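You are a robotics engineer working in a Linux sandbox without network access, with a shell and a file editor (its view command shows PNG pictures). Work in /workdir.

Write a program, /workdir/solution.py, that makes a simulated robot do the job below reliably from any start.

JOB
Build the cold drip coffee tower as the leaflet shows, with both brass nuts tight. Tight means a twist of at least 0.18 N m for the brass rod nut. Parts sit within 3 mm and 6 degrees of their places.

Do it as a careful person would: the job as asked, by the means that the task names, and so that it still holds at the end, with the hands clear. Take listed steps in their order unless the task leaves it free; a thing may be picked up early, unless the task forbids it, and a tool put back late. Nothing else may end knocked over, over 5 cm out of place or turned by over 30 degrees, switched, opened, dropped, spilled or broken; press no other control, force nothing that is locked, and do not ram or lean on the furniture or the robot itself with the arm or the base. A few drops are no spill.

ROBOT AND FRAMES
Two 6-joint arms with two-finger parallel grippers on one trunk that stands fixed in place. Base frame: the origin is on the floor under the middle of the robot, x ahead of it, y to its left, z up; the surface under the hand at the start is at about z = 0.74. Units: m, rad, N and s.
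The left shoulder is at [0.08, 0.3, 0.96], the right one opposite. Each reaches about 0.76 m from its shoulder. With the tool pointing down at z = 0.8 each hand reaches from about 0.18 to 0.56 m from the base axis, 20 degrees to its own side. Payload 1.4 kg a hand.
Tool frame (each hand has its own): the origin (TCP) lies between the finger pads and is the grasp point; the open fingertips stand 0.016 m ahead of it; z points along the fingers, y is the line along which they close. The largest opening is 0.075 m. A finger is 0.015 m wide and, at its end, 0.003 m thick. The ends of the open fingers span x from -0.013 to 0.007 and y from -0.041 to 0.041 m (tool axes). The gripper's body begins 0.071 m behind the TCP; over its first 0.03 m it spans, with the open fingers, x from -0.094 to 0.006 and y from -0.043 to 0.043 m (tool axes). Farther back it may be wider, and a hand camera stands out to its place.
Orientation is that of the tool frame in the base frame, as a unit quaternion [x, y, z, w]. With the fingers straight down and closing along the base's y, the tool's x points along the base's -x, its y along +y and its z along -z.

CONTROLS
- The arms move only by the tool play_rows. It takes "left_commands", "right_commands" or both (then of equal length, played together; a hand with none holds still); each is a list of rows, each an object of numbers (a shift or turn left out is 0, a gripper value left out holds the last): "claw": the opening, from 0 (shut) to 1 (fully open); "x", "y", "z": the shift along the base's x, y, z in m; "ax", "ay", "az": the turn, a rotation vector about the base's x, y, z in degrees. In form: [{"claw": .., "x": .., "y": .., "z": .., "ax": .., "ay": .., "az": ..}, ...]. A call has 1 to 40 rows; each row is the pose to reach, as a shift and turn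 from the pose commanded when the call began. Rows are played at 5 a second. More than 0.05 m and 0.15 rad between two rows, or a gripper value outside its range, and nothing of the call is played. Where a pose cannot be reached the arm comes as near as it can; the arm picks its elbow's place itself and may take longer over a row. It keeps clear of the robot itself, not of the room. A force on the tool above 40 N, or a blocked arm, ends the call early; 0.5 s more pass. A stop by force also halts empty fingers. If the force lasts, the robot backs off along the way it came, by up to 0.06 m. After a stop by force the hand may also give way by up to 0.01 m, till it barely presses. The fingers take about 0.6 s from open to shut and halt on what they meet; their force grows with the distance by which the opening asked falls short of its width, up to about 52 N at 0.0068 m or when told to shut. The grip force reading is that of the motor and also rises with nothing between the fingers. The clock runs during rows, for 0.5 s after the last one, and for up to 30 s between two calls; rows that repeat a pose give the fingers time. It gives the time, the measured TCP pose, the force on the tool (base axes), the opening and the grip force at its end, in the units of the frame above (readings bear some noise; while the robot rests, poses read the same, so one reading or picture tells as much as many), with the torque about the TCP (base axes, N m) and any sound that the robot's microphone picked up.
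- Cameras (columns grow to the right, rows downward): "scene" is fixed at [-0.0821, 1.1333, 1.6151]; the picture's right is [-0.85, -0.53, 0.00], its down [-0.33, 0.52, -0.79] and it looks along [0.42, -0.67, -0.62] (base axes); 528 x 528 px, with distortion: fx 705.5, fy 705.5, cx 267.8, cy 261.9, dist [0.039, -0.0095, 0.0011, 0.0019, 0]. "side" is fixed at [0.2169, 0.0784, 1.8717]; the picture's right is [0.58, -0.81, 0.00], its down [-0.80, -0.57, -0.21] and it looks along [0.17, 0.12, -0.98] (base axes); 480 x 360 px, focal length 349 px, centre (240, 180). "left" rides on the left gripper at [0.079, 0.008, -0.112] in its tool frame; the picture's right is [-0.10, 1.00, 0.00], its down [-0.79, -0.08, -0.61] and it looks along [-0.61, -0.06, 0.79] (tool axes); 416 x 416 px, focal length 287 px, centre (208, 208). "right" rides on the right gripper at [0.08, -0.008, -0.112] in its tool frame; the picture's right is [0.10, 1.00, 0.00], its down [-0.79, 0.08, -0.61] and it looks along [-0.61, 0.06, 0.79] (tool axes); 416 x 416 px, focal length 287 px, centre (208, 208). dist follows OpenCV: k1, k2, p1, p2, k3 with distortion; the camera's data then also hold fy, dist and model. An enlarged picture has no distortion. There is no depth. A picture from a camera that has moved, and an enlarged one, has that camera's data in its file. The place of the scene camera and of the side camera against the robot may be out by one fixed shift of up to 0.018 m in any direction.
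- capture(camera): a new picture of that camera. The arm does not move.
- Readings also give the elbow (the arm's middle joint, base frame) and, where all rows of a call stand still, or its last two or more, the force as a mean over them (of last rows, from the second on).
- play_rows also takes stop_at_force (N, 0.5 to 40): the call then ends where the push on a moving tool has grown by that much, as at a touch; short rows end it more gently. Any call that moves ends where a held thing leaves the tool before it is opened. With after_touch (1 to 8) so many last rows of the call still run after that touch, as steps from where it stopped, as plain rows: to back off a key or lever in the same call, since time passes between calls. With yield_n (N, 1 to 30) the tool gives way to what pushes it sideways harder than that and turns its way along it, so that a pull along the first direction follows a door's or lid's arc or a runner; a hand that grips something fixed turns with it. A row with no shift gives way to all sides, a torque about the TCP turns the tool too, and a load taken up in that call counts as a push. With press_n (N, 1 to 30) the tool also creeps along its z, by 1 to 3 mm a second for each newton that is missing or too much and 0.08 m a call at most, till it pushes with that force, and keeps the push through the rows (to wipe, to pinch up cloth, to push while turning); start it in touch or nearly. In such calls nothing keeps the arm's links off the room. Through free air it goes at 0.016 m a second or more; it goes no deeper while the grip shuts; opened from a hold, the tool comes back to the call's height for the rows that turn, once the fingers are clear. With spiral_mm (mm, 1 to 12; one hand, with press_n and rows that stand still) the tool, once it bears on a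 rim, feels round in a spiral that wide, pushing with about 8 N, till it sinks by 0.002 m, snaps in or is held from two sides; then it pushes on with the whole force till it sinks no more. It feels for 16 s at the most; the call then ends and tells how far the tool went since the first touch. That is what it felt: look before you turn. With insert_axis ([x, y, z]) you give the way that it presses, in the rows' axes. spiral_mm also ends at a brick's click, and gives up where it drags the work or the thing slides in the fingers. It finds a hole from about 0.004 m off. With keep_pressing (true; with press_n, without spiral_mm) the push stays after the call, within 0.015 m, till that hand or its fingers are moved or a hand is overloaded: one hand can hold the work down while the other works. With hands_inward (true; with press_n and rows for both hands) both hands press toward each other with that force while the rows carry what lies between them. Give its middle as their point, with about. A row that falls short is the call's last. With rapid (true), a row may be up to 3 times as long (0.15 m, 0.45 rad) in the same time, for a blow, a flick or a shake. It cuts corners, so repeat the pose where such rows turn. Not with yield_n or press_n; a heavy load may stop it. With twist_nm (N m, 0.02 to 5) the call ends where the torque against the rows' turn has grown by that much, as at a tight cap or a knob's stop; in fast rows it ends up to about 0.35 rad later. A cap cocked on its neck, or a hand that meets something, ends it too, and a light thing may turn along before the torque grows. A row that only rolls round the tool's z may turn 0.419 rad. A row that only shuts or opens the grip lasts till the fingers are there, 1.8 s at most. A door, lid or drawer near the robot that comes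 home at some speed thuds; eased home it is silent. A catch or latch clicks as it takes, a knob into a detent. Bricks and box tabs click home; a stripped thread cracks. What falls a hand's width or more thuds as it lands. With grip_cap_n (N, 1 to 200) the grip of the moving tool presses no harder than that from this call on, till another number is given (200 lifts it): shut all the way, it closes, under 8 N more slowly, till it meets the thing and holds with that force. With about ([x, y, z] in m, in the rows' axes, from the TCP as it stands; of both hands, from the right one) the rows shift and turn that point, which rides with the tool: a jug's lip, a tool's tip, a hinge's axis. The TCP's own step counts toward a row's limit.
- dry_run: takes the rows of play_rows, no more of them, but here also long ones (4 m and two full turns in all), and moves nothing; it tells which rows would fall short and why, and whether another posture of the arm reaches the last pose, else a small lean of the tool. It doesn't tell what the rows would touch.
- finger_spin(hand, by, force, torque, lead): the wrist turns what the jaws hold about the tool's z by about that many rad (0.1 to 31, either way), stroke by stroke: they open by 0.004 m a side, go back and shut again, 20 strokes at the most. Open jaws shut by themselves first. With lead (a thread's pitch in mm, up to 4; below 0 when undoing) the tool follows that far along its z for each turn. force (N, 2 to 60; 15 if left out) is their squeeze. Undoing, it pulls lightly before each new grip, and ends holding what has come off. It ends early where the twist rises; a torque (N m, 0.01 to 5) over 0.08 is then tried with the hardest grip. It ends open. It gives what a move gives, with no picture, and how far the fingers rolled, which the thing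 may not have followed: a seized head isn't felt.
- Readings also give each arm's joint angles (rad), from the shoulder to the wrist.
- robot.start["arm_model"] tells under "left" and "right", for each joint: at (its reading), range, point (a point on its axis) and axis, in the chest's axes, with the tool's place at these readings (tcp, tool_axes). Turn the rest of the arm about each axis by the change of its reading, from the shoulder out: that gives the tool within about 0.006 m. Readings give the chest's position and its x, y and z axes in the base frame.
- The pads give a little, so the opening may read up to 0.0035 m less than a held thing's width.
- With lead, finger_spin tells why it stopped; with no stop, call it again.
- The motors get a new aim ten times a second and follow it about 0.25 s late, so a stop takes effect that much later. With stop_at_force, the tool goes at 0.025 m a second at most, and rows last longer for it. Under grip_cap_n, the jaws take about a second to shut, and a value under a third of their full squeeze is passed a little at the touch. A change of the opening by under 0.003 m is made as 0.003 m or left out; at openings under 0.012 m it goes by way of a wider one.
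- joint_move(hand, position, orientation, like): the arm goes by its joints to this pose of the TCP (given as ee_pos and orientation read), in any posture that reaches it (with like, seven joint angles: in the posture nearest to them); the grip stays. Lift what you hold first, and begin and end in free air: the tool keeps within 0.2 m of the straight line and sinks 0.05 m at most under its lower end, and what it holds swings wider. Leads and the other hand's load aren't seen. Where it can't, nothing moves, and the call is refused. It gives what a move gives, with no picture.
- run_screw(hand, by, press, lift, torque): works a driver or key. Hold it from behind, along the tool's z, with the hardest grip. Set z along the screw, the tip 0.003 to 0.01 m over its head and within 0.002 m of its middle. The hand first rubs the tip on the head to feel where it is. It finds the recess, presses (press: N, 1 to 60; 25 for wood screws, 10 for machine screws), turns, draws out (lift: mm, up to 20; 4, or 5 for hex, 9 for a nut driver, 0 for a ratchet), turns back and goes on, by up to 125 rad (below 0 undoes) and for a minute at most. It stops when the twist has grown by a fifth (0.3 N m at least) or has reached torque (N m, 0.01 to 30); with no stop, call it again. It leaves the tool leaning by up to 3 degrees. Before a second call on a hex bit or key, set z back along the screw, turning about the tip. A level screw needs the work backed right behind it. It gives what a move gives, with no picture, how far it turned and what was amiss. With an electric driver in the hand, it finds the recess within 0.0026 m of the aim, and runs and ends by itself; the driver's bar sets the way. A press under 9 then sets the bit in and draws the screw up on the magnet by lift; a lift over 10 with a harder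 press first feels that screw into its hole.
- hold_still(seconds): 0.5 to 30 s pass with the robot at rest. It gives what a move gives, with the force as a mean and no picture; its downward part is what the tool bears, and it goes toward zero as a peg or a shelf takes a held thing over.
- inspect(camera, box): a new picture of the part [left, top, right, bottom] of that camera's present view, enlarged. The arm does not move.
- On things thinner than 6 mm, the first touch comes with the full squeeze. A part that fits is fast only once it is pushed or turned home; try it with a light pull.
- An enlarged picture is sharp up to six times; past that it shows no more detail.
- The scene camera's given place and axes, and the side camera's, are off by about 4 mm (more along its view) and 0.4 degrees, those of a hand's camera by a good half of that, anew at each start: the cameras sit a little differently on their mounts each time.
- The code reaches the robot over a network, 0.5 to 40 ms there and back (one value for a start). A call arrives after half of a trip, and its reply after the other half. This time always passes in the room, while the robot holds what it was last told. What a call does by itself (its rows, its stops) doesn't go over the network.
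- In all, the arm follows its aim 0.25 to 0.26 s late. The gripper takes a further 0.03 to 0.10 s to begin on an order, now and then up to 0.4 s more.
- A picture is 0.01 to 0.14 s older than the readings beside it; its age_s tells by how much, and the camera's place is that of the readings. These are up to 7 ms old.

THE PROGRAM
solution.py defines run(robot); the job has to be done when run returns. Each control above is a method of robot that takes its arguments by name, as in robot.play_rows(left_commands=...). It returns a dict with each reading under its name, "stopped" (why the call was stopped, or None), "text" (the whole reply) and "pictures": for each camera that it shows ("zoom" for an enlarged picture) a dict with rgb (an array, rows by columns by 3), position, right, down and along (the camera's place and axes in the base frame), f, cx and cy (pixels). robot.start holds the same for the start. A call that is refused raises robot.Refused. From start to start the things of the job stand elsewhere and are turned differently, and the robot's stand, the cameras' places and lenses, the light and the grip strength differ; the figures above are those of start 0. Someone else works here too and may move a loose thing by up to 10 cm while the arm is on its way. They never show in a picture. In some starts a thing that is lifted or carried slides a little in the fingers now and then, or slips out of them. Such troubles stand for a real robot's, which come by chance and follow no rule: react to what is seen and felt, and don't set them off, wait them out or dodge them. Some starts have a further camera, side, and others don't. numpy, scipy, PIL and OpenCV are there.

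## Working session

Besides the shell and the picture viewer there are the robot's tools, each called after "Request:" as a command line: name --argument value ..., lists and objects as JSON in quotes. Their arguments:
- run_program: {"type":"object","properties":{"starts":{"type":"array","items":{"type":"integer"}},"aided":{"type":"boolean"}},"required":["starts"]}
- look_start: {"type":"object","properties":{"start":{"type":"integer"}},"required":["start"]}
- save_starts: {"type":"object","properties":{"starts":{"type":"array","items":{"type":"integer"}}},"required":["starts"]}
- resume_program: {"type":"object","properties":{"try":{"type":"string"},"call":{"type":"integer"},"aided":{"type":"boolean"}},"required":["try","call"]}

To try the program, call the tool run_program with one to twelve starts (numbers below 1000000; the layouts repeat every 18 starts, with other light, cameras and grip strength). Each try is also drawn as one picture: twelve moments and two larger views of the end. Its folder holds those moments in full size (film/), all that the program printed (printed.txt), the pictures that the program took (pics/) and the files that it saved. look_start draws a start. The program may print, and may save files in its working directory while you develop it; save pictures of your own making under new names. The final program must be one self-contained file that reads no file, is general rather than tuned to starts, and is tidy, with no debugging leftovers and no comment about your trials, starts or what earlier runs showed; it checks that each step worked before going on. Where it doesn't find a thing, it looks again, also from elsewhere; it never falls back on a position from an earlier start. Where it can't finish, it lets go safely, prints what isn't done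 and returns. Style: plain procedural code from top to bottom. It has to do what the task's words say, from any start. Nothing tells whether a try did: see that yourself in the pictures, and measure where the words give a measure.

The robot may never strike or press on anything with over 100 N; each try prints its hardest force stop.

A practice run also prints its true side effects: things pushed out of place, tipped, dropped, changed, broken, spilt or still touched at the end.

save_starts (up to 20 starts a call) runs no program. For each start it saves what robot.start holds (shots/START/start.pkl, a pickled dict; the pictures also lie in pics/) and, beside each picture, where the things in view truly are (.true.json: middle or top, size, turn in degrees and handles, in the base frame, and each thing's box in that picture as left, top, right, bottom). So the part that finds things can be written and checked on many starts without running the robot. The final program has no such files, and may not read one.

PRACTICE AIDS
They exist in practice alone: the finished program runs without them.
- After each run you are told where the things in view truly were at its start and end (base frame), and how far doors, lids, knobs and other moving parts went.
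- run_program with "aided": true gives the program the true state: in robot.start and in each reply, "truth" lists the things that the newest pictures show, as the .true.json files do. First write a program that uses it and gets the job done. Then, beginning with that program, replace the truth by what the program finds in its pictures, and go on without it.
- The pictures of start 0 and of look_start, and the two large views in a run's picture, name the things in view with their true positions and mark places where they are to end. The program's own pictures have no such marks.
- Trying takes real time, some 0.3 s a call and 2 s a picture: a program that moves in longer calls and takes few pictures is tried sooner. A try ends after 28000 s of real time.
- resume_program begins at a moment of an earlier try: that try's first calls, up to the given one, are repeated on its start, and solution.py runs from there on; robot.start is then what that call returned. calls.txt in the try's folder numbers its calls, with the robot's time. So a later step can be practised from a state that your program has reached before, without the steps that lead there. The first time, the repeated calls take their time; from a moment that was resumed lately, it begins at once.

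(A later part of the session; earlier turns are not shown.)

```bash
cd /workdir && cat src/30_vision.py
```

```text
# ---------------------------------------------------------------- pictures

TABLE_TINT = {}


def ramp(x, zero, one):
    return np.clip((x - zero) / (one - zero), 0, 1)


def project(view, points):
    local = (points - view["T"][:3, 3]) @ view["T"][:3, :3]
    return local[..., :2] / np.maximum(local[..., 2:], 0.01) * view["f"] + view["centre"]


def on_level(view, pixels, z):
    """Where the rays through these pixels reach the height z."""
    local = (np.asarray(pixels, float) - view["centre"]) / view["f"]
    rays = np.concatenate([local, np.ones_like(local[..., :1])], -1) @ view["T"][:3, :3].T
    return view["T"][:3, 3] + rays * (z - view["T"][2, 3]) / np.minimum(rays[..., 2:], -1e-3)


def sample(image, pixels, border=0.0):
    """Image values at a two-dimensional array of pixel places."""
    return cv2.remap(image, np.asarray(pixels.clip(-9, 9999), np.float32), None, cv2.INTER_LINEAR, borderValue=border)


def tint_of(rgb):
    logs = np.log(cv2.GaussianBlur(rgb, (0, 0), 0.9) + 6)
    return logs[..., 0] - logs[..., 1], logs[..., 2] - logs[..., 1]


def table_tint(rgb):
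    """The commonest tint among the bright, greenish pixels; it carries a camera's colour cast."""
    a, b = tint_of(rgb.astype(np.float32))
    green = (a + b < -0.12) & (np.abs(a - b) < 0.25) & (rgb[..., 1] > 100) & (rgb[..., 1] < 245)
    tints = np.c_[a[green], b[green]]
    tint = np.median(tints, 0)
    for width in (0.06, 0.03, 0.02):
        tint = np.average(tints, 0, np.exp(-((tints - tint) ** 2).sum(1) / width ** 2) + 1e-9)
    return tint


def material_maps(rgb, tint):
    """How much each pixel looks like each material, judged against the table's tint."""
    a, b = tint_of(rgb)
    a, b = a - np.float32(tint[0]), b - np.float32(tint[1])
    light = rgb.max(2)
    warm = ramp(b - a, -0.1, -0.2)
    grey = ramp(a + b, 0.07, 0.15) * ramp(a, 0.3, 0.2) * ramp(a, -0.02, 0.03) * ramp(light, 30, 50)
    table = ramp(np.hypot(a, b), 0.08, 0.05)
    table_light = float(np.median(np.r_[light[table > 0.5], np.full(500, 190)]))
    tan = ramp(light / table_light, 0.72, 0.88) * ramp(b, -0.14, -0.21)
    return {WOOD: ramp(a, 0.15, 0.27) * ramp(b - a, -0.01, -0.07) * ramp(b + 1.6 * a, -0.4, -0.2) * (1 - tan),
            CORK: ramp(a, 0.12, 0.24) * warm * ramp(b, -0.08, -0.18) * ramp(light, 50, 80)
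            * ramp(b + 1.3 * a, -0.4, -0.22),
            BRASS: ramp(a, 0.03, 0.12) * ramp(b + 1.3 * a, -0.05, -0.25),
            BLUE: ramp(b - a, 0.2, 0.42) * ramp(b, 0.12, 0.25) * ramp(light, 45, 75),
            RED: ramp(a, 0.1, 0.3) * ramp(b + 0.6 * a, -0.05, 0.08),
            GREEN: ramp(a, -0.05, -0.16) * ramp(b + 0.3 * a, 0.07, 0.0) * ramp(light, 40, 60),
            GREY: grey,
            STEEL: ramp(a, 0.35, 0.2) * ramp(np.abs(b - a), 0.4, 0.25) * ramp(light, 30, 50),
            GLASS: ramp(b - a, 0.03, 0.07) * ramp(a, 0.05, 0.02) * ramp(light, 70, 100),
            DARK: ramp(light, 220, 70),
            TABLETOP: table}


def lens_of(picture):
    axes = Rotation.from_matrix(np.c_[picture["right"], picture["down"], picture["along"]]).as_matrix()
    return {"T": pose(axes, picture["position"]), "f": picture["f"], "size": np.array(picture["rgb"].shape[1::-1]),
            "centre": np.array([picture["cx"], picture["cy"]]) - 0.5}


def make_view(picture, camera):
    """A picture made ready for fitting; "clear" marks the pixels that may be used."""
    rgb = picture["rgb"].astype(np.float32)
    clear = np.zeros(rgb.shape[:2], np.uint8)
    clear[3:-3, 3:-3] = 1
    return dict(lens_of(picture), camera=camera, clear=clear, rgb=cv2.GaussianBlur(rgb, (0, 0), 0.7),
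                maps=material_maps(rgb, TABLE_TINT[camera]))


def cover(view, centres, radii):
    """Takes the convex hull of some balls out of a view's clear part."""
    R, eye = view["T"][:3, :3], view["T"][:3, 3]
    around = np.array([(np.cos(a), np.sin(a), 0) for a in np.arange(8) * np.pi / 4]) @ R.T
    points = (centres[:, None] + np.reshape(radii, (-1, 1, 1)) * around)[(centres - eye) @ R[:, 2] > 0.03]
    if len(points):
        cv2.fillConvexPoly(view["clear"], cv2.convexHull(project(view, points.reshape(-1, 3)).astype(np.int32)), 0)


def join_tiles(tiles, whole, times):
    """One large picture from the enlarged tiles of a camera's view."""
    size = (whole["rgb"].shape[1] * times, whole["rgb"].shape[0] * times)
    joined = dict(whole, f=whole["f"] * times, cx=whole["cx"] * times, cy=whole["cy"] * times)
    total, weight = np.zeros((size[1], size[0], 3), np.float32), np.zeros((size[1], size[0], 1), np.float32)
    coarse = cv2.resize(whole["rgb"], size).astype(np.float32)
    for tile in tiles:
        k = joined["f"] / tile["f"]
        move = np.array([[k, 0, joined["cx"] - 0.5 - k * (tile["cx"] - 0.5)],
                         [0, k, joined["cy"] - 0.5 - k * (tile["cy"] - 0.5)]])
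        rgb = cv2.warpAffine(tile["rgb"], move, size, borderMode=cv2.BORDER_REPLICATE)
        inside = cv2.dilate(cv2.warpAffine(np.ones(tile["rgb"].shape[:2], np.uint8), move, size), np.ones((3, 3))) > 0
        total[inside] += rgb[inside] * np.median((coarse[inside][::50] + 1) / (rgb[inside][::50] + 1.0))
        weight[inside] += 1
    joined["rgb"] = np.where(weight > 0, total / np.maximum(weight, 1), coarse)
    return joined


# ---------------------------------------------------------------- outlines and their fit

def crossed(thing, eye, points, material):
    """Which sight lines from the eye through the points meet the thing: in front of
    the point, or anywhere in a piece of the same material, where no edge would show."""
    form = SHAPES[thing["kind"]]
    origin = among_solids(thing, eye)
    rays = among_solids(thing, points) - origin + 1e-9
    middle = UP * form["height"] / 2 - origin
    miss = middle @ middle - (rays @ middle) ** 2 / (rays ** 2).sum(1)
    near = np.flatnonzero(miss < form["radius"] ** 2 + form["height"] ** 2 / 4)
    result = np.zeros(len(points), bool)
    if len(near) and len(form["solids"]):
        solids, ray = form["solids"], rays[near, None, :]
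        one, two = (solids[:, :3] - origin) / ray, (solids[:, 3:6] - origin) / ray
        enter, leave = np.minimum(one, two).max(2), np.maximum(one, two).min(2)
        leave = np.where(form["solid_material"] == material[near, None], leave,
                         np.minimum(leave, form["solid_material"] != GLASS))
        x, y, dx, dy = origin[0] - solids[:, 6], origin[1], ray[..., 0], ray[..., 1]
        closest = np.clip(-(x * dx + y * dy) / (dx ** 2 + dy ** 2), enter, leave)
        least, first, last = (np.hypot(x + t * dx, y + t * dy) for t in (closest, enter, leave))
        result[near] = ((enter < leave) & (least < solids[:, 8]) & (np.maximum(first, last) > solids[:, 7])).any(1)
    return result


def outline(view, thing, others=()):
    """The points of the thing's outline that the view can see, their outward normals and materials."""
    form, eye = SHAPES[thing["kind"]], view["T"][:3, 3]
    sight = apply(inverse(thing["T"]), eye) - form["points"]
    a, b = (sight * form["face_a"]).sum(1), (sight * form["face_b"]).sum(1)
    rim = a * b < 0
    normals = unit(np.abs(b[rim, None]) * form["face_a"][rim] + np.abs(a[rim, None]) * form["face_b"][rim])
    points, normals, material = apply(thing["T"], form["points"][rim]), normals @ thing["T"][:3, :3].T, form["material"][rim]
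    seen = np.ones(len(points), bool)
    for other in [thing] + without(others, thing):
        seen &= ~crossed(other, eye, points + normals * 0.7 * MM, material)
    return points[seen], normals[seen], material[seen]


def by_material(view, material, pixels):
    """Each row of pixel places looked up in the map of its own material."""
    values = np.zeros(pixels.shape[:2], np.float32)
    for m in np.unique(material):
        values[material == m] = sample(view["maps"][m], pixels[material == m])
    return values


def contrast(view, edge, shifts, depth):
    """For each shift of an outline, the share of its points that have their material
    just inside and something else just outside."""
    points, normals, material = thinned([part[edge[2] != STEEL] for part in edge], 60)
    if len(points) == 0:
        return np.zeros(len(shifts))
    R, eye = view["T"][:3, :3], view["T"][:3, 3]
    lens = R @ np.array([[view["f"], 0, 0], [0, view["f"], 0], [*view["centre"], 1]])
    inward = np.where(np.isin(material, (RED, GREEN, BLUE, BRASS)), 1.5 * MM, depth)[:, None]
    sides = []
    for offset in (-inward, depth):
        u, v, w = (np.add.outer(a, b, dtype=np.float32)
                   for a, b in zip(((points + offset * normals - eye) @ lens).T, (shifts @ lens).T))
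        sides.append(cv2.merge([u / w.clip(0.01), v / w.clip(0.01)]))
    clear = sample(view["clear"], sides[0])
    change = np.maximum(by_material(view, material, sides[0]) - by_material(view, material, sides[1]), 0)
    return (change * clear).sum(0) / np.maximum(clear.sum(0), 0.8 * len(points))


def find_edges(view, edge, reach):
    """Seeks each outline point's edge along its normal, up to reach pixels away."""
    points, normals, material = edge
    places = project(view, points)
    clear = sample(view["clear"], places[None])[0] > 0 if len(points) else np.zeros(0, bool)
    if not clear.any():
        return None
    points, normals, material, places = points[clear], normals[clear], material[clear], places[clear]
    outward = unit(project(view, points + normals * 1e-4) - places)
    steps = np.arange(-reach - 4, reach + 5)
    line = places[:, None] + steps[:, None] * outward[:, None]
    beside = 1.5 * outward[:, None, ::-1] * [1, -1]
    colour = sum(sample(view["rgb"], line + k * beside) for k in (-1, 0, 1)) / 3
    slope = np.linalg.norm(colour[:, 4:-2] - colour[:, 2:-4], axis=2) / 2
    member = by_material(view, material, line)
    inside = np.maximum(member[:, 1:-7], (member[:, 2:-6] + member[:, 3:-5]) / 2)
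    outside = np.minimum(member[:, 7:-1], member[:, 8:])
    change = np.maximum(inside - outside * np.where(material == GREY, 0.7, 1)[:, None],
                        0.35 * inside * ramp(slope[:, 1:-1], 6, 12) * (material[:, None] != GLASS))
    # Steel mirrors its surroundings: any edge will do, but not so far off as a rod's other side.
    close = np.abs(steps[4:-4]) < 1 + 2.2 * MM * view["f"] / np.linalg.norm(points - view["T"][:3, 3], axis=1)[:, None]
    change = np.where(material[:, None] == STEEL, 0.6 * inside * close, change)
    peak = (slope[:, 1:-1] >= slope[:, :-2]) & (slope[:, 1:-1] > slope[:, 2:]) & (slope[:, 1:-1] > 3) & (change > 0.25)
    score = peak * sample(view["clear"], line[:, 4:-4]) * change * np.sqrt(slope[:, 1:-1])
    best = (score / (1 + (steps[4:-4] / reach) ** 2)).argmax(1)
    rows = np.arange(len(best))
    before, top, after = (slope[rows, best + k] for k in range(3))
    offset = best - reach + 0.5 * (after - before) / np.maximum(2 * top - before - after, 1e-3)
    found = score[rows, best] > 0
    return {"points": points[found], "outward": outward[found], "material": material[found], "asked": len(points),
            "offset": offset[found], "pixels": (places + offset[:, None] * outward)[found]}


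def edge_equations(view, thing, match, scale):
    """Robust normal equations for the twists of the thing and of the camera."""
    points = apply(thing["T"], match["local"])
    R, eye = view["T"][:3, :3], view["T"][:3, 3]
    local = (points - eye) @ R
    outward = match["outward"]
    error = ((match["pixels"] - project(view, points)) * outward).sum(1)
    pull = np.c_[outward, -(outward * local[:, :2]).sum(1) / local[:, 2]] @ R.T * view["f"] / local[:, 2:]
    J = np.c_[pull, np.cross(points - thing["T"][:3, 3], pull), -pull, -np.cross(points - eye, pull)]
    noise = 1.5 ** 2 + (0.6 * MM * view["f"] / local[:, 2]) ** 2
    weight = 1 / (1 + (error / scale) ** 2) ** 2 / noise
    return (J.T * weight) @ J, (J.T * weight) @ error


def loosen(node, shift=0, angle=0, shared=None):
    """Lets a fit move a view or thing by about shift (mm) and angle (degrees), and by unknowns that it
    shares with others: shared = (their name, their values so far, its twist for a unit change of each)."""
    spread = np.r_[np.broadcast_to(shift, 3) * MM, np.broadcast_to(angle, 3) * DEG]
    return {"node": node, "home": node["T"].copy(), "own": np.diag(spread)[:, spread > 0], "shared": shared}


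def match_edges(views, things, reach, others):
    matches = []
    for view in views:
        hiding = [thing for thing in without(others, *things) + things if thing is TRUNK or in_sight(view, thing)]
        for thing in things:
            if in_sight(view, thing):
                pixels = max(2, int(round(reach * pixels_per_mm(view, thing))))
                match = find_edges(view, outline(view, thing, hiding), pixels)
                if match and len(match["points"]) > 3:
                    match["local"] = apply(inverse(thing["T"]), match["points"])
                    matches.append((view, thing, match, pixels))
    return matches


def fit(views, things, loose, reaches, others=()):
    """Moves the loose views and things till the outlines lie on the pictures' edges.
    reaches: how far (mm) each round seeks the edges. Returns the changes of the shared unknowns."""
    prior, shared, links = np.zeros(0), {}, {}
    for item in loose:
        index, basis = len(prior) + np.arange(item["own"].shape[1]), item["own"]
        prior = np.r_[prior, np.zeros(len(index))]
        if item["shared"]:
            name, values, common = item["shared"]
            if name not in shared:
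                shared[name] = len(prior) + np.arange(len(values))
                prior = np.r_[prior, -values]
            index, basis = np.r_[index, shared[name]], np.c_[basis, common]
        links[id(item["node"])] = index, basis
    fixed = np.zeros(0, int), np.zeros((6, 0))
    x = np.zeros(len(prior))
    for reach in reaches:
        matches = match_edges(views, things, reach, others)
        for share in (1.0, 0.6, 0.45):
            H, g = np.eye(len(prior)), prior.copy()
            moved = {id(item["node"]): twist_between(item["home"], item["node"]["T"]) for item in loose}
            for view, thing, match, pixels in matches:
                (i, A), (j, B) = links.get(id(thing), fixed), links.get(id(view), fixed)
                basis, index = np.block([[A, np.zeros_like(B)], [np.zeros_like(A), B]]), np.r_[i, j]
                normal, gradient = edge_equations(view, thing, match, share * pixels)
                so_far = np.r_[moved.get(id(thing), np.zeros(6)), moved.get(id(view), np.zeros(6))]
                H[np.ix_(index, index)] += basis.T @ normal @ basis
                g[index] += basis.T @ (gradient + normal @ so_far)
            x = np.linalg.solve(H, g)
            for item in loose:
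                index, basis = links[id(item["node"])]
                item["node"]["T"] = twisted(item["home"], basis @ x[index])
    return {name: x[index] for name, index in shared.items()}


def pixels_per_mm(view, thing):
    return view["f"] * MM / np.linalg.norm(middle_of(thing) - view["T"][:3, 3])


def in_sight(view, thing):
    corners = apply(thing["T"], SHAPES[thing["kind"]]["points"][::11])
    return sample(view["clear"], project(view, corners)[None]).any()


def support(views, thing, others=(), within=1.2):
    """The share of a thing's visible outline, glass aside, that lies within so many mm of an edge,
    and how much of it is visible, in whole outlines. Sharper views count for more."""
    good, asked, visible = 0.0, 1e-9, 0.0
    for view in views:
        if in_sight(view, thing):
            scale, edge = pixels_per_mm(view, thing), outline(view, thing, others)
            tolerance = max(1.2, within * scale)
            # A vessel's band vanishes when seen from above.
            breadth = np.linalg.norm(unit(middle_of(thing) - view["T"][:3, 3])[:2]) if is_vessel(thing) else 1
            weight = min(scale * breadth, 1.5) ** 2
            match = find_edges(view, [part[edge[2] != GLASS] for part in edge], int(2 * tolerance))
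            if match:
                good += weight * (np.abs(match["offset"]) < tolerance).sum()
                asked += weight * match["asked"]
                visible += match["asked"] / (outline(view, thing)[2] != GLASS).sum()
    return good / asked, visible


def grid(reach, step, u=(1.0, 0, 0), v=(0, 1.0, 0)):
    """Shifts that cover a disc in the plane of u and v."""
    ticks = np.arange(-int(reach / step), int(reach / step) + 1) * step
    a, b = (t.ravel() for t in np.meshgrid(ticks, ticks))
    keep = np.hypot(a, b) <= reach * 1.05
    return a[keep, None] * np.array(u) + b[keep, None] * np.array(v)


def thinned(edge, count):
    keep = np.argsort(np.arange(len(edge[0])) * 0.618034 % 1)[:count]
    return tuple(part[keep] for part in edge)


def aim_view(view, things, reach, rolls=(0,)):
    """Turns a camera by up to reach degrees, to where the things' outlines suit its picture best."""
    edges = [outline(view, thing, things) for thing in things]
    points, normals, material = (np.concatenate(parts) for parts in zip(*edges))
    eye, R = view["T"][:3, 3], view["T"][:3, :3]
    margin = reach * DEG * view["f"]
    places = project(view, points)
    keep = (material != STEEL) & (places > -margin).all(1) & (places < view["size"] + margin).all(1)
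    if keep.sum() < 20:
        return
    points, normals, material = thinned((points[keep], normals[keep], material[keep]), 400)
    step = min(0.4, reach / 8) * DEG
    turns = np.vstack([grid(reach * DEG, step, R[:, 0], R[:, 1]) + R[:, 2] * roll * DEG for roll in rolls])
    scores = []
    for batch in np.array_split(turns, len(turns) // 1000 + 1):
        axes = (Rotation.from_rotvec(batch).as_matrix() @ R).astype(np.float32)
        sides = []
        for depth in (-2 * MM, 2.5 * MM):
            local = ((points + depth * normals - eye).astype(np.float32) @ axes).transpose(1, 0, 2)
            sides.append(local[..., :2] / np.maximum(local[..., 2:], 0.01) * view["f"] + view["centre"])
        change = np.maximum(by_material(view, material, sides[0]) - by_material(view, material, sides[1]), 0)
        scores.append(((change - 0.15) * sample(view["clear"], sides[0])).sum(0))
    scores = np.concatenate(scores) - 5 * (np.linalg.norm(turns, axis=1) / (reach * DEG)) ** 2
    view["T"] = twisted(view["T"], np.r_[0, 0, 0, turns[scores.argmax()]])
```

```bash
cd /workdir && cat src/60_survey.py src/65_watch.py
```

```text
# ---------------------------------------------------------------- finding the things

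FIXED_CAMERAS = {}
HAND_LENSES = {}
SEARCH_ORDER = ("leaflet", "base", "yoke", "yoke", "long", "long", "short", "short", "lid", "mat", "spreader",
                "valve", "flask", "beaker", "cup", "nut", "nut", "sieve")
SEARCH_YAWS = {"leaflet": range(-48, 49, 4), "base": range(0, 180, 8), "yoke": range(0, 180, 10)}
TABLE_MIDDLE, TABLE_REACH = np.array([0.55, 0.0, TABLE]), 0.85
# Postures of the left arm, high over everything, from which its camera sweeps its half of the table.
OVERLOOKS = np.array([(1.0, -0.3, 1.8, 1.4, 0.4, 1.5), (0.4, 0.5, 0.9, 1.4, 0.3, 1.1), (-0.7, 0.0, 1.6, 1.2, -0.3, 1.5),
                      (-0.3, -0.2, 1.8, 1.35, 0.0, 0.0), (-0.8, -0.3, 1.8, 1.4, -0.1, -1.2),
                      (-0.3, 0.3, 1.2, 1.3, -0.3, -1.5), (0.8, 0.1, 1.6, 1.2, 0.5, -1.4), (0.7, -0.2, 1.8, 1.35, 0.0, 0.0)])


def lens_now(camera):
    if camera in FIXED_CAMERAS:
        return FIXED_CAMERAS[camera]
    return dict(HAND_LENSES[camera], T=tool_now(camera) @ ARMS[camera]["camera"])


def hide_arms(view):
    for hand in HANDS:
        for centres, (_, _, piece) in zip(body_at(hand, links_now(hand), ARMS[hand]["opening"]), BODY):
            cover(view, centres, piece[:, 3] * 1.15 + (1 if hand == view["camera"] else 2) * MM)
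    return view


def park(robot, hand, points=TABLE_MIDDLE + grid(0.5, 0.05) * [0.5, 1, 0]):
    """Folds an arm away at its side, where it hides the fewest of the points from the fixed cameras."""
    postures = np.array([(yaw * SIDE[hand], -0.45, 1.95, 1.4, 0, 0) for yaw in (1.3, 0.7, 1.9)])
    hidden = sum(in_the_way(hand, postures[:, None], lens["T"][:3, 3], points).mean(1) for lens in FIXED_CAMERAS.values())
    goal = postures[np.argmin(hidden + np.array([0, 0.02, 0.05]))]
    return np.abs(links_now(hand) - goal).max() < 0.2 or travel(robot, hand, goal)


def take_view(robot, camera, centre=None, radius=0.0):
    """A new view of a camera, or an enlarged one of a ball round centre."""
    lens = lens_now(camera)
    share = 1.0
    if centre is not None:
        share = 2 * radius * lens["f"] / np.linalg.norm(centre - lens["T"][:3, 3]) / lens["size"].min()
    if share > 0.8 and camera in HANDS:
        picture = robot.capture(camera=camera)["pictures"][camera]
    else:
        half = lens["size"] * np.clip(share, 1 / 6, 0.8) / 2
        middle = np.clip(project(lens, centre), half, lens["size"] - half)
        box = np.r_[middle - half, middle + half].round().astype(int).tolist()
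        picture = robot.inspect(camera=camera, box=box)["pictures"]["zoom"]
    view = dict(make_view(picture, camera), T=lens["T"].copy())
    if camera in HANDS:
        view["gears"] = ARMS[camera]["gears"]
    return hide_arms(view)


def take_mosaic(robot, camera):
    """A fixed camera's whole view, three times as sharp."""
    w, h = (FIXED_CAMERAS[camera]["size"] // 3).tolist()
    tiles = [robot.inspect(camera=camera, box=[w * i, h * j, w * (i + 1), h * (j + 1)])["pictures"]["zoom"]
             for j in range(3) for i in range(3)]
    view = make_view(join_tiles(tiles, robot.start["pictures"][camera], 3), camera)
    return hide_arms(dict(view, T=FIXED_CAMERAS[camera]["T"].copy()))


def likely_places(view, kind, centre, reach):
    """Patch by patch of the table, where a view looks most like a thing of this kind, and how much."""
    form = SHAPES[kind]
    step = max(2.5 * MM, form["radius"] / 22)
    shifts, patch = grid(17 * step, step), grid(15 * step + min(form["radius"], 0.03), step)
    shifts = shifts[np.abs(shifts).max(1) < 12.5 * step]
    found = []
    for spot in centre + grid(reach + 8 * step, 24 * step):
        pixels = project(view, spot + form["pieces"][0].mean(0) + patch)[None]
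        clear = sample(view["clear"], pixels)
        own, table = ((sample(view["maps"][m], pixels) * clear > 0.4).sum() for m in (form["material"][0], TABLETOP))
        if own > 5 and table > 0.15 * len(patch):
            for yaw in SEARCH_YAWS.get(kind, [0]):
                thing = {"kind": kind, "T": upright(*spot, yaw * DEG)}
                scores = contrast(view, outline(view, thing), shifts, step)
                found.append((scores.max(), shifted(thing["T"], shifts[scores.argmax()])))
    return found


def least_support(thing):
    return 0.33 if is_vessel(thing) else 0.57


def hunt(views, kind, centre=TABLE_MIDDLE, reach=TABLE_REACH):
    """Seeks a thing that stands on the table, in what the known things leave of the views."""
    views = [dict(view, clear=view["clear"].copy()) for view in views]
    for view in views:
        for thing in surroundings():
            for piece in SHAPES[thing["kind"]]["pieces"]:
                cover(view, apply(thing["T"], piece[::3]), 0.8 * MM)
    places = [place for view in views for place in likely_places(view, kind, centre, reach)]
    best, best_share, tried = None, 0.0, []
    for score, T in sorted(places, key=lambda place: -place[0])[:60]:
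        thing = {"kind": kind, "T": T, "seat": np.eye(4)} if kind == "base" else {"kind": kind, "T": T}
        if score < 0.1 or len(tried) > 4 or any(np.linalg.norm(T[:3, 3] - p) < 0.02 for p in tried) \
                or room_around(apply(T, SHAPES[kind]["points"]), 0.0, THINGS) < -4 * MM:
            continue
        tried.append(T[:3, 3])
        size = max(1.0, SHAPES[kind]["radius"] / 0.07)
        fit(views, [thing], [on_table(thing, 10 * size)], np.array([4, 3, 2, 1.5]) * size)
        share, visible = support(views, thing, within=1.2 * size)
        if share * min(1, visible / 0.7) > max(best_share, least_support(thing)):
            best, best_share = thing, share * min(1, visible / 0.7)
    return best


def on_table(thing, shift):
    return loosen(thing, (shift, shift, 0), (0, 0, shift * (thing["kind"] in SEARCH_YAWS)))


def missing_kinds():
    kinds = list(SEARCH_ORDER)
    for thing in THINGS:
        kinds.remove(thing["kind"])
    return kinds


def hunt_missing(views):
    for kind in missing_kinds():
        thing = hunt(views, kind)
        if thing:
            THINGS.append(thing)


def landmarks():
    return [thing for thing in THINGS if thing["kind"] != "leaflet"]


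def loose_parts():
    return [thing for thing in landmarks() if "seat" not in thing]


def the(kind):
    return next(thing for thing in THINGS if thing["kind"] == kind)


def surroundings():
    return THINGS + [TRUNK]


def register(view):
    """Turns and shifts one view onto the known things. Tells whether it then suits them."""
    before = view["T"]
    aim_view(view, landmarks(), *((10, (-6, -3, 0, 3, 6)) if view["camera"] in HANDS else (4, (0,))))
    fit([view], landmarks(), [loosen(view, 15, 2)], (10, 8, 6, 4, 3), surroundings())
    supports = [(thing, *support([view], thing, surroundings(), 2.5)) for thing in landmarks()]
    suits = [share > least_support(thing) + 0.1 for thing, share, visible in supports if visible > 0.5]
    if sum(suits) < max(3, 0.7 * len(suits)):
        view["T"] = before
        return False
    return True


def adjust_all(views, reaches):
    """Fits the things' places, the fixed cameras and both arms' calibrations to all views at once."""
    loose = [on_table(thing, 40) for thing in landmarks()]
    for view in views:
        if view["camera"] in HANDS:
            hand = view["camera"]
            camera, basis = camera_basis(hand, view["gears"])
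            loose.append(dict(loosen(view, 0.6, 0.12, (hand, ARMS[hand]["calibration"], basis)), home=camera))
        else:
            loose.append(loosen(view, 20, 1))
    changes = fit(views, landmarks(), loose, reaches, surroundings())
    for hand, change in changes.items():
        calibrate(hand, ARMS[hand]["calibration"] + change)


def vantage(hand, target, azimuth, elevation):
    """A free posture in which the hand's camera looks at the target, as nearly as may be from these angles."""
    angles = RANDOM.uniform([-2.4, 0.25], [2.4, 1.3], (1200, 2))
    sight = np.array([-np.sin(20 * DEG), 0, np.cos(20 * DEG)])
    tools = np.array([tool_pose(target, a, 70 * DEG - e)
                      @ pose(np.eye(3), -ARMS[hand]["camera"][:3, 3] - sight * RANDOM.uniform(0.24, 0.42))
                      for a, e in angles])
    links, eyes = solve_joints(hand, tools), (tools @ ARMS[hand]["camera"])[:, :3, 3]
    good = (joint_room(hand, links) > 0.1) & ~in_the_way(OTHER[hand], links_now(OTHER[hand]), eyes, target)
    for thing in without(surroundings(), *landmarks()):
        good &= ~crossed(thing, target, eyes, np.full(len(tools), -1))
    good[good] = (travel_clearance(hand, links[good]) > 0.035) & (arms_apart(hand, links[good], links_now(OTHER[hand])) > 0.1)
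    if not good.any():
        return None
    hiding = sum(in_the_way(hand, links[good], lens["T"][:3, 3], target) for lens in FIXED_CAMERAS.values())
    return links[good][(np.linalg.norm(wrap(angles[good] - [azimuth, elevation]), axis=1) + 0.4 * hiding).argmin()]


def look_at(robot, hand, target, azimuth, elevation):
    goal = vantage(hand, target, azimuth, elevation)
    return goal is not None and travel(robot, hand, goal, None if ARMS[hand]["held"] else FULL_OPENING)


def bearing(hand, point):
    return np.arctan2(*(point - ARMS[hand]["mount"][:3, 3])[1::-1])


def sweep(robot, hand):
    """Views of the hand's half of the table; they also show where its fingertips are."""
    shots = []
    for posture in OVERLOOKS * [SIDE[hand], 1, 1, 1, SIDE[hand], SIDE[hand]]:
        if travel(robot, hand, posture, FULL_OPENING):
            shots.append((robot.capture(camera=hand)["pictures"][hand], ARMS[hand]["gears"]))
    park(robot, hand)
    TABLE_TINT[hand] = table_tint(np.hstack([picture["rgb"] for picture, _ in shots]))
    arm, tips = ARMS[hand], {"kind": "fingertips", "T": np.eye(4)}
    views = [dict(make_view(picture, hand), gears=gears, T=arm["given_camera"]) for picture, gears in shots]
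    fit(views, [tips], [loosen(tips, 3)], (6, 6, 4, 3, 2, 1.5))
    arm["given_camera"] = inverse(tips["T"]) @ arm["given_camera"]
    calibrate(hand, arm["calibration"])
    return [dict(hide_arms(dict(view, T=lens_now(hand)["T"])), T=camera_basis(hand, view["gears"])[0]) for view in views]


def take_stock(views):
    """Seeks the missing things, and anew those that the views don't bear out well."""
    for thing in landmarks():
        share, visible = support(views, thing, surroundings())
        if share < least_support(thing) + 0.12 or visible < 0.5:
            THINGS[:] = without(THINGS, thing)
    for leaflet in without(THINGS, *landmarks()):
        fit(views, [leaflet], [on_table(leaflet, 40)], (25, 12, 6), surroundings())
    hunt_missing(views)


def piece_together(views):
    """Starts from the first view that shows enough things, and adds the views that suit what is known.
    Returns those views."""
    for first in views:
        THINGS.clear()
        hunt_missing([first])
        if len(landmarks()) > 5:
            break
    placed = [first]
    for _ in range(3):
        placed += [view for view in without(views, *placed) if register(view)]
        adjust_all(placed, (4, 3, 2))
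        for view in without(views, *placed):
            if view["camera"] in HANDS:
                view["T"] = camera_basis(view["camera"], view["gears"])[0]
                if sum(other["camera"] == view["camera"] for other in placed) > 2:
                    placed.append(view)
        adjust_all(placed, (4, 2))
        take_stock(placed)
        if len(placed) == len(views):
            break
    return placed


def survey(robot):
    """Finds all things and calibrates the arms and cameras on them. Tells whether nothing is missing."""
    for camera, picture in robot.start["pictures"].items():
        if camera in HANDS:
            HAND_LENSES[camera] = lens_of(picture)
            set_up_arm(robot.start, camera)
        else:
            FIXED_CAMERAS[camera], TABLE_TINT[camera] = lens_of(picture), table_tint(picture["rgb"])
    for hand in HANDS:
        park(robot, hand)
    views = [take_mosaic(robot, camera) for camera in sorted(FIXED_CAMERAS)] + sweep(robot, "left") + sweep(robot, "right")
    views = piece_together(views)
    for attempt in range(3):
        for hand in HANDS:
            outermost = max(landmarks(), key=lambda thing: thing["T"][:2, 3] @ [1, SIDE[hand]])
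            targets = [middle_of(thing) for thing in [outermost] + [t for t in THINGS if t["kind"] == "base"] * 2]
            if attempt:
                targets = [np.array([x, y * SIDE[hand], TABLE]) for x in (0.35, 0.65) for y in (0.1, 0.35, 0.6)]
            for target, aside in zip(targets, (0.0, -0.8, 0.8) * 2):
                if look_at(robot, hand, target, bearing(hand, target) + aside * (-1) ** attempt, 0.4 + 0.3 * attempt):
                    views.append(take_view(robot, hand))
                    fit(views[-1:], landmarks(), [loosen(views[-1], 3, 0.5)], (8, 5, 3), surroundings())
            park(robot, hand)
        adjust_all(views, (2, 1.5, 1.5))
        take_stock(views)
        if not missing_kinds():
            break
    known = {view["camera"]: dict(FIXED_CAMERAS[view["camera"]], T=view["T"]) for view in views if "gears" not in view}
    FIXED_CAMERAS.clear()
    FIXED_CAMERAS.update(known)
    return not missing_kinds()


# ---------------------------------------------------------------- keeping track of the parts

def can_see(camera, thing):
    lens = lens_now(camera)
    view = hide_arms(dict(lens, camera=camera, clear=np.ones(lens["size"][::-1], np.uint8)))
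    points = outline(view, thing, surroundings())[0]
    return len(points) > 0 and sample(view["clear"], project(view, points)[None]).sum() > 15


def watch(robot, thing, centre, radius):
    """Views of a ball round centre, from every camera that has some of the thing in sight."""
    return [take_view(robot, camera, centre, radius) for camera in (*HANDS, *FIXED_CAMERAS) if can_see(camera, thing)]


def tower():
    return [thing for thing in THINGS if "seat" in thing]


def loosen_tower(shift):
    """Lets the base slide on the table by about so many mm, with what sits on it."""
    base, loose = the("base")["T"], []
    for thing in tower():
        thing["T"] = base @ thing["seat"]
        basis = np.eye(6)[:, [0, 1, 5]]
        basis[:3, 2] = np.cross(UP, thing["T"][:3, 3] - base[:3, 3])
        play_in_seat = (0.5, 0.5, 0) if thing["kind"] != "base" else 0
        loose.append(loosen(thing, play_in_seat, 0, ("tower", np.zeros(3), basis * [MM, MM, 0.6 * DEG] * shift)))
    return loose


def refit(views, thing, freedom, reaches=(6, 4, 2.5, 1.5, 1.5)):
    """Fits a thing and the tower anew while the other things steady the views.
    Tells how well the views bear the thing out."""
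    loose = [loosen(view, *((1.5, 0.2) if view["camera"] in HANDS else (0.3, 0))) for view in views]
    fit(views, landmarks(), loose + loosen_tower(0.2) + [freedom], reaches, surroundings())
    return support(views, thing, surroundings())[0]


def in_the_air(thing, shift=3, lean=3):
    return loosen(thing, shift, (lean, lean, lean * (thing["kind"] in SEARCH_YAWS)))


def arm_error(views, hand, point):
    """By how much the hand truly stands off its reckoned place, near a point."""
    for view in views:
        if view["camera"] == hand:
            return apply(view["T"] @ inverse(lens_now(hand)["T"]), point) - point
    return np.zeros(3)


def find_again(views, part, reach):
    """Seeks a part on the table round its last place."""
    THINGS[:] = without(THINGS, part)
    found = hunt(views, part["kind"], np.r_[part["T"][:2, 3], TABLE], reach)
    part.update(found or {})
    THINGS.append(part)
    return found is not None


def notice_moves(views, centre):
    """Follows loose parts near centre that someone has moved."""
    for part in [t for t in loose_parts() if np.linalg.norm(t["T"][:3, 3] - centre) < 0.25]:
        share, visible = support(views, part, surroundings(), 3)
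        if visible > 0.5 and share < least_support(part):
            find_again(views, part, 0.12)


def search_for(robot, part):
    """Looks for a lost part with all cameras, and then from other places."""
    centre = np.r_[part["T"][:2, 3], TABLE]
    views = [take_view(robot, camera, centre, 0.2) for camera in (*HANDS, *FIXED_CAMERAS)]
    if find_again(views, part, 0.15):
        return True
    for hand in HANDS:
        park(robot, hand)
    views = [take_mosaic(robot, camera) for camera in FIXED_CAMERAS]
    for hand in sorted(HANDS, key=lambda h: -SIDE[h] * centre[1]):
        if find_again(views, part, 2 * TABLE_REACH):
            return True
        for aside in (-0.9, 0.0, 0.9):
            if look_at(robot, hand, centre, bearing(hand, centre) + aside, 1.0):
                views.append(take_view(robot, hand))
        park(robot, hand)
    return find_again(views, part, 2 * TABLE_REACH)
```

```bash
cd /workdir && cat src/70_grasp.py src/80_steps.py src/90_run.py
```

```text
# ---------------------------------------------------------------- choosing grasps

# For each kind: how high over its foot the fingertips end and how wide it is there (mm), and the squeeze (N).
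GRIPS = {"mat": (3.5, 58, 20), "beaker": (35, 56, 25), "long": (76, 26, 48), "short": (50, 26, 48),
         "yoke": (2, 68, 48), "cup": (30, 54, 25), "sieve": (32, 12, 25), "spreader": (5, 56, 25),
         "nut": (3, 26, 25), "flask": (50, 56, 25), "valve": (88, 12, 30), "lid": (5.5, 58, 25)}
PAD = np.array([1, 0, 11]) * MM
TILTS = np.arange(-20, 86, 7) * DEG
HEADINGS = np.arange(0, 360, 6) * DEG


def grasps(kind):
    """Tool poses in a part's own frame, by tilt and heading."""
    heights = (GRIPS[kind][0] + 5 * (np.cos(TILTS) + np.abs(np.sin(TILTS)))) * MM
    return np.array([[tool_pose(UP * height, heading, tilt) @ pose(np.eye(3), -PAD) for heading in HEADINGS]
                     for height, tilt in zip(heights, TILTS)])


def wide_opening(kind):
    return min(FULL_OPENING, (GRIPS[kind][1] + 20) * MM)


def narrow_opening(kind):
    return min(FULL_OPENING, (GRIPS[kind][1] + 10) * MM)


def strain(hand, tools, lift, opening, things):
    """How awkward it is to bring the tool to each pose from lift above it; infinite where it can't be done."""
    links = solve_joints(hand, np.array([shifted(tools, UP * z) for z in np.r_[0, np.linspace(0.012, lift, 3)]]))
    room = joint_room(hand, links).min(0)
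    free = np.where(room > 0.03, 0.04, 0.0)
    for level in links:
        free[free > MM] = np.minimum(free[free > MM], clearance(hand, level[free > MM], opening, things))
    cost = 0.1 / room.clip(0.03) + 4 * MM / free.clip(MM) + links[0, ..., 4] ** 2 + 0.15 * links[0, ..., 5] ** 2
    return np.where(free > MM, cost, np.inf)


def strain_at(hand, part, T, lift, opening):
    things = without(THINGS, part) + [dict(part, T=T)]
    return strain(hand, T @ grasps(part["kind"]), lift, opening, things) + 0.5 * (TILTS[:, None] - 0.3) ** 2


def best_grasp(kind, taking, leaving):
    """The cost and index of the best grasp for both ends of a move. Only the yoke's heading carries over."""
    if kind == "yoke":
        total = taking + np.minimum(leaving, np.roll(leaving, len(HEADINGS) // 2, 1))
    else:
        total = taking + leaving.min(1, keepdims=True)
    return total.min(), np.unravel_index(total.argmin(), total.shape)


def hover_height(kind):
    return max(0.04, SHAPES[kind]["height"] - GRIPS[kind][0] * MM + 0.02)


def free_spots(part):
    """Poses on the table, in front of the base and beside it, where the part would stand well clear of all else."""
    base = the("base")["T"][:3, 3]
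    spots = [upright(x, y, TABLE, RANDOM.uniform(0, np.pi)) for x in base[0] + np.arange(-0.19, 0.13, 0.035)
             for y in base[1] + np.arange(-0.45, 0.46, 0.035)]
    points = SHAPES[part["kind"]]["points"][::7]
    room = room_around(apply_each(np.array(spots), points), 0.0, without(surroundings(), part))
    edge = base[0] - 0.22 + SHAPES[part["kind"]]["radius"]
    return [T for T, free in zip(spots, room) if free > 0.03 and T[0, 3] > edge]


def plan_move(part, place):
    """The hand and grasp with which to take a part, and where to bring it: to its place if one grasp
    serves both ends, else to a spot on the table where it can be taken anew. None if there is no way."""
    kind = part["kind"]
    taking = {hand: strain_at(hand, part, part["T"], hover_height(kind), wide_opening(kind)) for hand in HANDS}
    for drop in place["drops"]:
        leaving = {hand: strain_at(hand, part, shifted(pose_of(place), UP * drop), place["over"] + 0.02 - drop,
                                   narrow_opening(kind)) for hand in HANDS}
        cost, index, hand = min(best_grasp(kind, taking[hand], leaving[hand]) + (hand,) for hand in HANDS)
        if cost < 6:
            return hand, grasps(kind)[index], place
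        takers, leavers = ([hand for hand in HANDS if costs[hand].min() < 6] for costs in (taking, leaving))
        if not (takers and leavers):
            continue
        shoulders = np.array([ARMS[min(HANDS, key=lambda h: costs[h].min())]["mount"][:2, 3] for costs in (taking, leaving)])
        spots = sorted(free_spots(part), key=lambda T: np.abs(np.linalg.norm(T[:2, 3] - shoulders, axis=1) - 0.46).max()
                       + RANDOM.uniform(0, 0.1))
        plans = []
        for T in spots[:20]:
            between = {hand: strain_at(hand, part, T, hover_height(kind), wide_opening(kind)) for hand in {*takers, *leavers}}
            cost, index, hand = min(best_grasp(kind, taking[hand], between[hand]) + (hand,) for hand in takers)
            onward = min(best_grasp(kind, between[h], leaving[h])[0] for h in leavers)
            if np.isfinite(cost) and onward < 5.5:
                plans.append((cost + 2 * onward, hand, grasps(kind)[index], table_place(T)))
            if len(plans) == 4:
                break
        if plans:
            return min(plans, key=lambda plan: plan[0])[1:]
    return None


def table_place(T):
    return {"T": T, "gate": 0.0, "over": 0.015, "drops": [0.0]}


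def pose_of(place):
    return the("base")["T"] @ place["seat"] if "seat" in place else place["T"]


# ---------------------------------------------------------------- taking and placing

def holding(hand):
    part = ARMS[hand]["held"]
    return part is not None and ARMS[hand]["opening"] > 0.35 * GRIPS[part["kind"]][1] * MM


def pick(robot, hand, part, grasp):
    """Takes a part up. Tells whether the hand then holds it."""
    arm, kind, expected = ARMS[hand], part["kind"], part["T"]
    hover = hover_height(kind)
    if not travel(robot, hand, solve_joints(hand, shifted(expected @ grasp, UP * hover)), wide_opening(kind)):
        return False
    views = watch(robot, part, middle_of(part), 0.16)
    notice_moves(views, expected[:3, 3])
    for height in (SHAPES[kind]["height"] - (GRIPS[kind][0] - 8) * MM, 0.0):
        if refit(views, part, on_table(part, 5)) < least_support(part):
            part["lost"] = True
        if part.get("lost") or np.linalg.norm(twist_between(expected, part["T"]) * [1, 1, 1, 0, 0, 0.1]) > 0.01:
            glide(robot, hand, shifted(expected @ grasp, UP * hover))
            return False
        error = arm_error(views, hand, middle_of(part))
        target = shifted(part["T"] @ grasp, -error)
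        if height:
            glide(robot, hand, shifted(target, UP * height))
            views = [take_view(robot, hand)]
    poise(robot, hand, target, PAD, 5 * MM, 1.1 * MM)
    dip(robot, hand, PAD, apply(target, PAD)[2])
    set_opening(robot, hand, 0, GRIPS[kind][2])
    arm["held"], arm["grip"] = part, inverse(tool_now(hand)) @ shifted(part["T"], -error)
    arm["grip"][1, 3] = 0
    glide(robot, hand, shifted(tool_now(hand), UP * hover), 0.01, free=False)
    return holding(hand)


def sight_load(robot, hand, centre):
    """Measures how the held part lies against the things round it. Tells whether it was seen."""
    arm = ARMS[hand]
    part = arm["held"]
    views = watch(robot, part, centre, 0.11)
    share = refit(views, part, in_the_air(part))
    if share > least_support(part):
        arm["grip"] = inverse(tool_now(hand)) @ part["T"]
    part["T"] = tool_now(hand) @ arm["grip"]
    return share > least_support(part)


def plan_placing(hand, place):
    """The easiest of the turns that the held part may have at its place, and how far over that it is let go."""
    part = ARMS[hand]["held"]
    turns = np.array([upright(0, 0, 0, yaw) for yaw in ((0, np.pi) if part["kind"] == "yoke" else HEADINGS)])
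    for drop in place["drops"]:
        costs = strain(hand, shifted(pose_of(place) @ turns, UP * drop) @ inverse(ARMS[hand]["grip"]),
                       place["over"] + 0.015 - drop, narrow_opening(part["kind"]), without(THINGS, part))
        if np.isfinite(costs.min()):
            return turns[costs.argmin()], drop
    return None, 0.0


def hold_over(robot, hand, mouth, height, tolerance):
    grip = ARMS[hand]["grip"]
    return poise(robot, hand, mouth @ inverse(grip), grip[:3, 3], height, tolerance) and holding(hand)


def line_up(robot, hand, place):
    """Brings the held part just over the mouth of its fit. Returns its goal and drop, or None."""
    arm = ARMS[hand]
    part = arm["held"]
    turned, drop = plan_placing(hand, place)
    if turned is None:
        return None
    above = shifted(pose_of(place) @ turned, UP * (place["over"] + 0.02)) @ inverse(arm["grip"])
    if not (travel(robot, hand, solve_joints(hand, above)) and holding(hand)):
        return None
    centre = pose_of(place)[:3, 3] + UP * place["over"]
    if "seat" in place and not can_see(OTHER[hand], part):
        heading = np.arctan2(-above[0, 1], above[1, 1])
        look_at(robot, OTHER[hand], centre, heading + SIDE[hand] * np.pi / 2, 0.4)
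    for look in range(5):
        believed = inverse(pose_of(place)) @ part["T"]
        if not sight_load(robot, hand, centre):
            return None
        goal = pose_of(place) @ turned
        surprise = twist_between(believed, inverse(pose_of(place)) @ part["T"])
        if look and np.linalg.norm(surprise * [1, 1, 0.5, 0.03, 0.03, 0.06 * (part["kind"] == "yoke")]) < 2 * MM:
            break
        if not hold_over(robot, hand, shifted(goal, UP * place["over"]), 7 * MM, 1.5 * MM):
            return None
    return (goal, drop) if hold_over(robot, hand, shifted(goal, UP * place["gate"]), 6 * MM, 0.45 * MM) else None


def lower(robot, hand, goal, gate, drop):
    """Lowers the held part through the mouth of its fit, to the height drop over its goal."""
    part, grip = ARMS[hand]["held"], ARMS[hand]["grip"]
    foot, floor = grip[:3, 3], goal[2, 3] + drop
    if gate - drop > 7 * MM and not dip(robot, hand, foot, goal[2, 3] + gate - 7 * MM, 2.5 * MM):
        return False
    while part["T"][2, 3] > floor + 12 * MM:
        z = max(part["T"][2, 3] - 0.03, floor + 5 * MM)
        glide(robot, hand, shifted(goal, UP * (z - goal[2, 3])) @ inverse(grip), 0.006, free=False)
        if part["T"][2, 3] > z + 7 * MM or not holding(hand):
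            return False
    dip(robot, hand, foot, floor, MM)
    return holding(hand) and part["T"][2, 3] < floor + 2.5 * MM


def let_go(robot, hand, lift):
    """Opens the hand and draws it up and away."""
    arm = ARMS[hand]
    kind, arm["held"] = arm["held"]["kind"], None
    play(robot, hand, [arm["gears"]])
    set_opening(robot, hand, narrow_opening(kind))
    glide(robot, hand, shifted(tool_now(hand), UP * lift), 0.012)


def put(robot, hand, place):
    """Sets the held part into a place and lets go. Tells whether it got that far."""
    part = ARMS[hand]["held"]
    for _ in range(3):
        lined_up = line_up(robot, hand, place)
        if not lined_up:
            return False
        goal, drop = lined_up
        if part["kind"] == "nut" and "seat" in place:
            part["tight"] = screw_on(robot, hand, goal)
            break
        if lower(robot, hand, goal, place["gate"], drop):
            break
        if not holding(hand):
            return False
        glide(robot, hand, shifted(goal, UP * (place["over"] + 0.015)) @ inverse(ARMS[hand]["grip"]), 0.01, free=False)
    else:
        return False
    let_go(robot, hand, max(0.03, min(place["over"] - drop, TABLE + ROD_TOP + 0.03 - tool_now(hand)[2, 3])))
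    return True


def seated(robot, part, place):
    """Looks at a part that has been let go. Tells whether it sits in its place."""
    views = watch(robot, part, middle_of(part), 0.11)
    if refit(views, part, in_the_air(part)) < least_support(part):
        part["lost"] = True
        return False
    return np.linalg.norm(middle_of(part) - middle_of(dict(part, T=pose_of(place)))) < 3 * MM and lean_of(part["T"]) < 5 * DEG


def screw_on(robot, hand, goal):
    raise SystemExit


# ---------------------------------------------------------------- the job

# The leaflet's steps: the kind of part, its place along the base, and three heights of its foot (mm):
# when seated, where it has to find its way into its fit, and where it clears what is already there.
STEPS = (("mat", 0, 20, 24, 24), ("beaker", 0, 29, 29, 29), ("long", 1, 20, 200, 200), ("long", -1, 20, 200, 200),
         ("yoke", 0, 108, 200, 200), ("cup", 0, 102, 118, 118), ("sieve", 0, 105, 121, 158),
         ("spreader", 0, 152, 158, 158), ("short", 1, 118, 200, 200), ("short", -1, 118, 200, 200),
         ("yoke", 0, 180, 200, 200), ("nut", 1, 190, 200, 200), ("nut", -1, 190, 200, 200),
         ("flask", 0, 174, 190, 206), ("valve", 0, 177, 193, 260), ("lid", 0, 254, 281, 281))


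def do_step(robot, kind, side, seat, gate, over):
    """Brings one part to its place on the tower. Tells whether it is seen to sit there."""
    place = {"seat": upright(side * ROD_X, 0, seat * MM), "gate": (gate - seat) * MM, "over": (over - seat) * MM,
             "drops": [drop * MM for drop in (0, 1.5, 3, 8, 16, 30) if drop <= gate - seat]}
    part = max((thing for thing in loose_parts() if thing["kind"] == kind),
               key=lambda thing: side * apply(inverse(pose_of(place)), thing["T"][:3, 3])[0])
    for _ in range(8):
        if part.pop("lost", False) and not search_for(robot, part):
            return False
        plan = plan_move(part, place)
        if plan is None:
            return False
        hand, grasp, target = plan
        park(robot, OTHER[hand], np.array([middle_of(part), pose_of(target)[:3, 3]]))
        if pick(robot, hand, part, grasp) and put(robot, hand, target):
            seated(robot, part, target)
            if target is place:
                part["seat"] = place["seat"]
                return True
        elif ARMS[hand]["held"]:
            return False
    return False


def run(robot):
    if not survey(robot):
        print("Nothing built. Not found:", ", ".join(missing_kinds()))
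        return
    for number, step in enumerate(STEPS):
        if not do_step(robot, *step):
            print("Not done:", ", ".join(kind for kind, *_ in STEPS[number:]))
            break
    for hand in HANDS:
        park(robot, hand)
```

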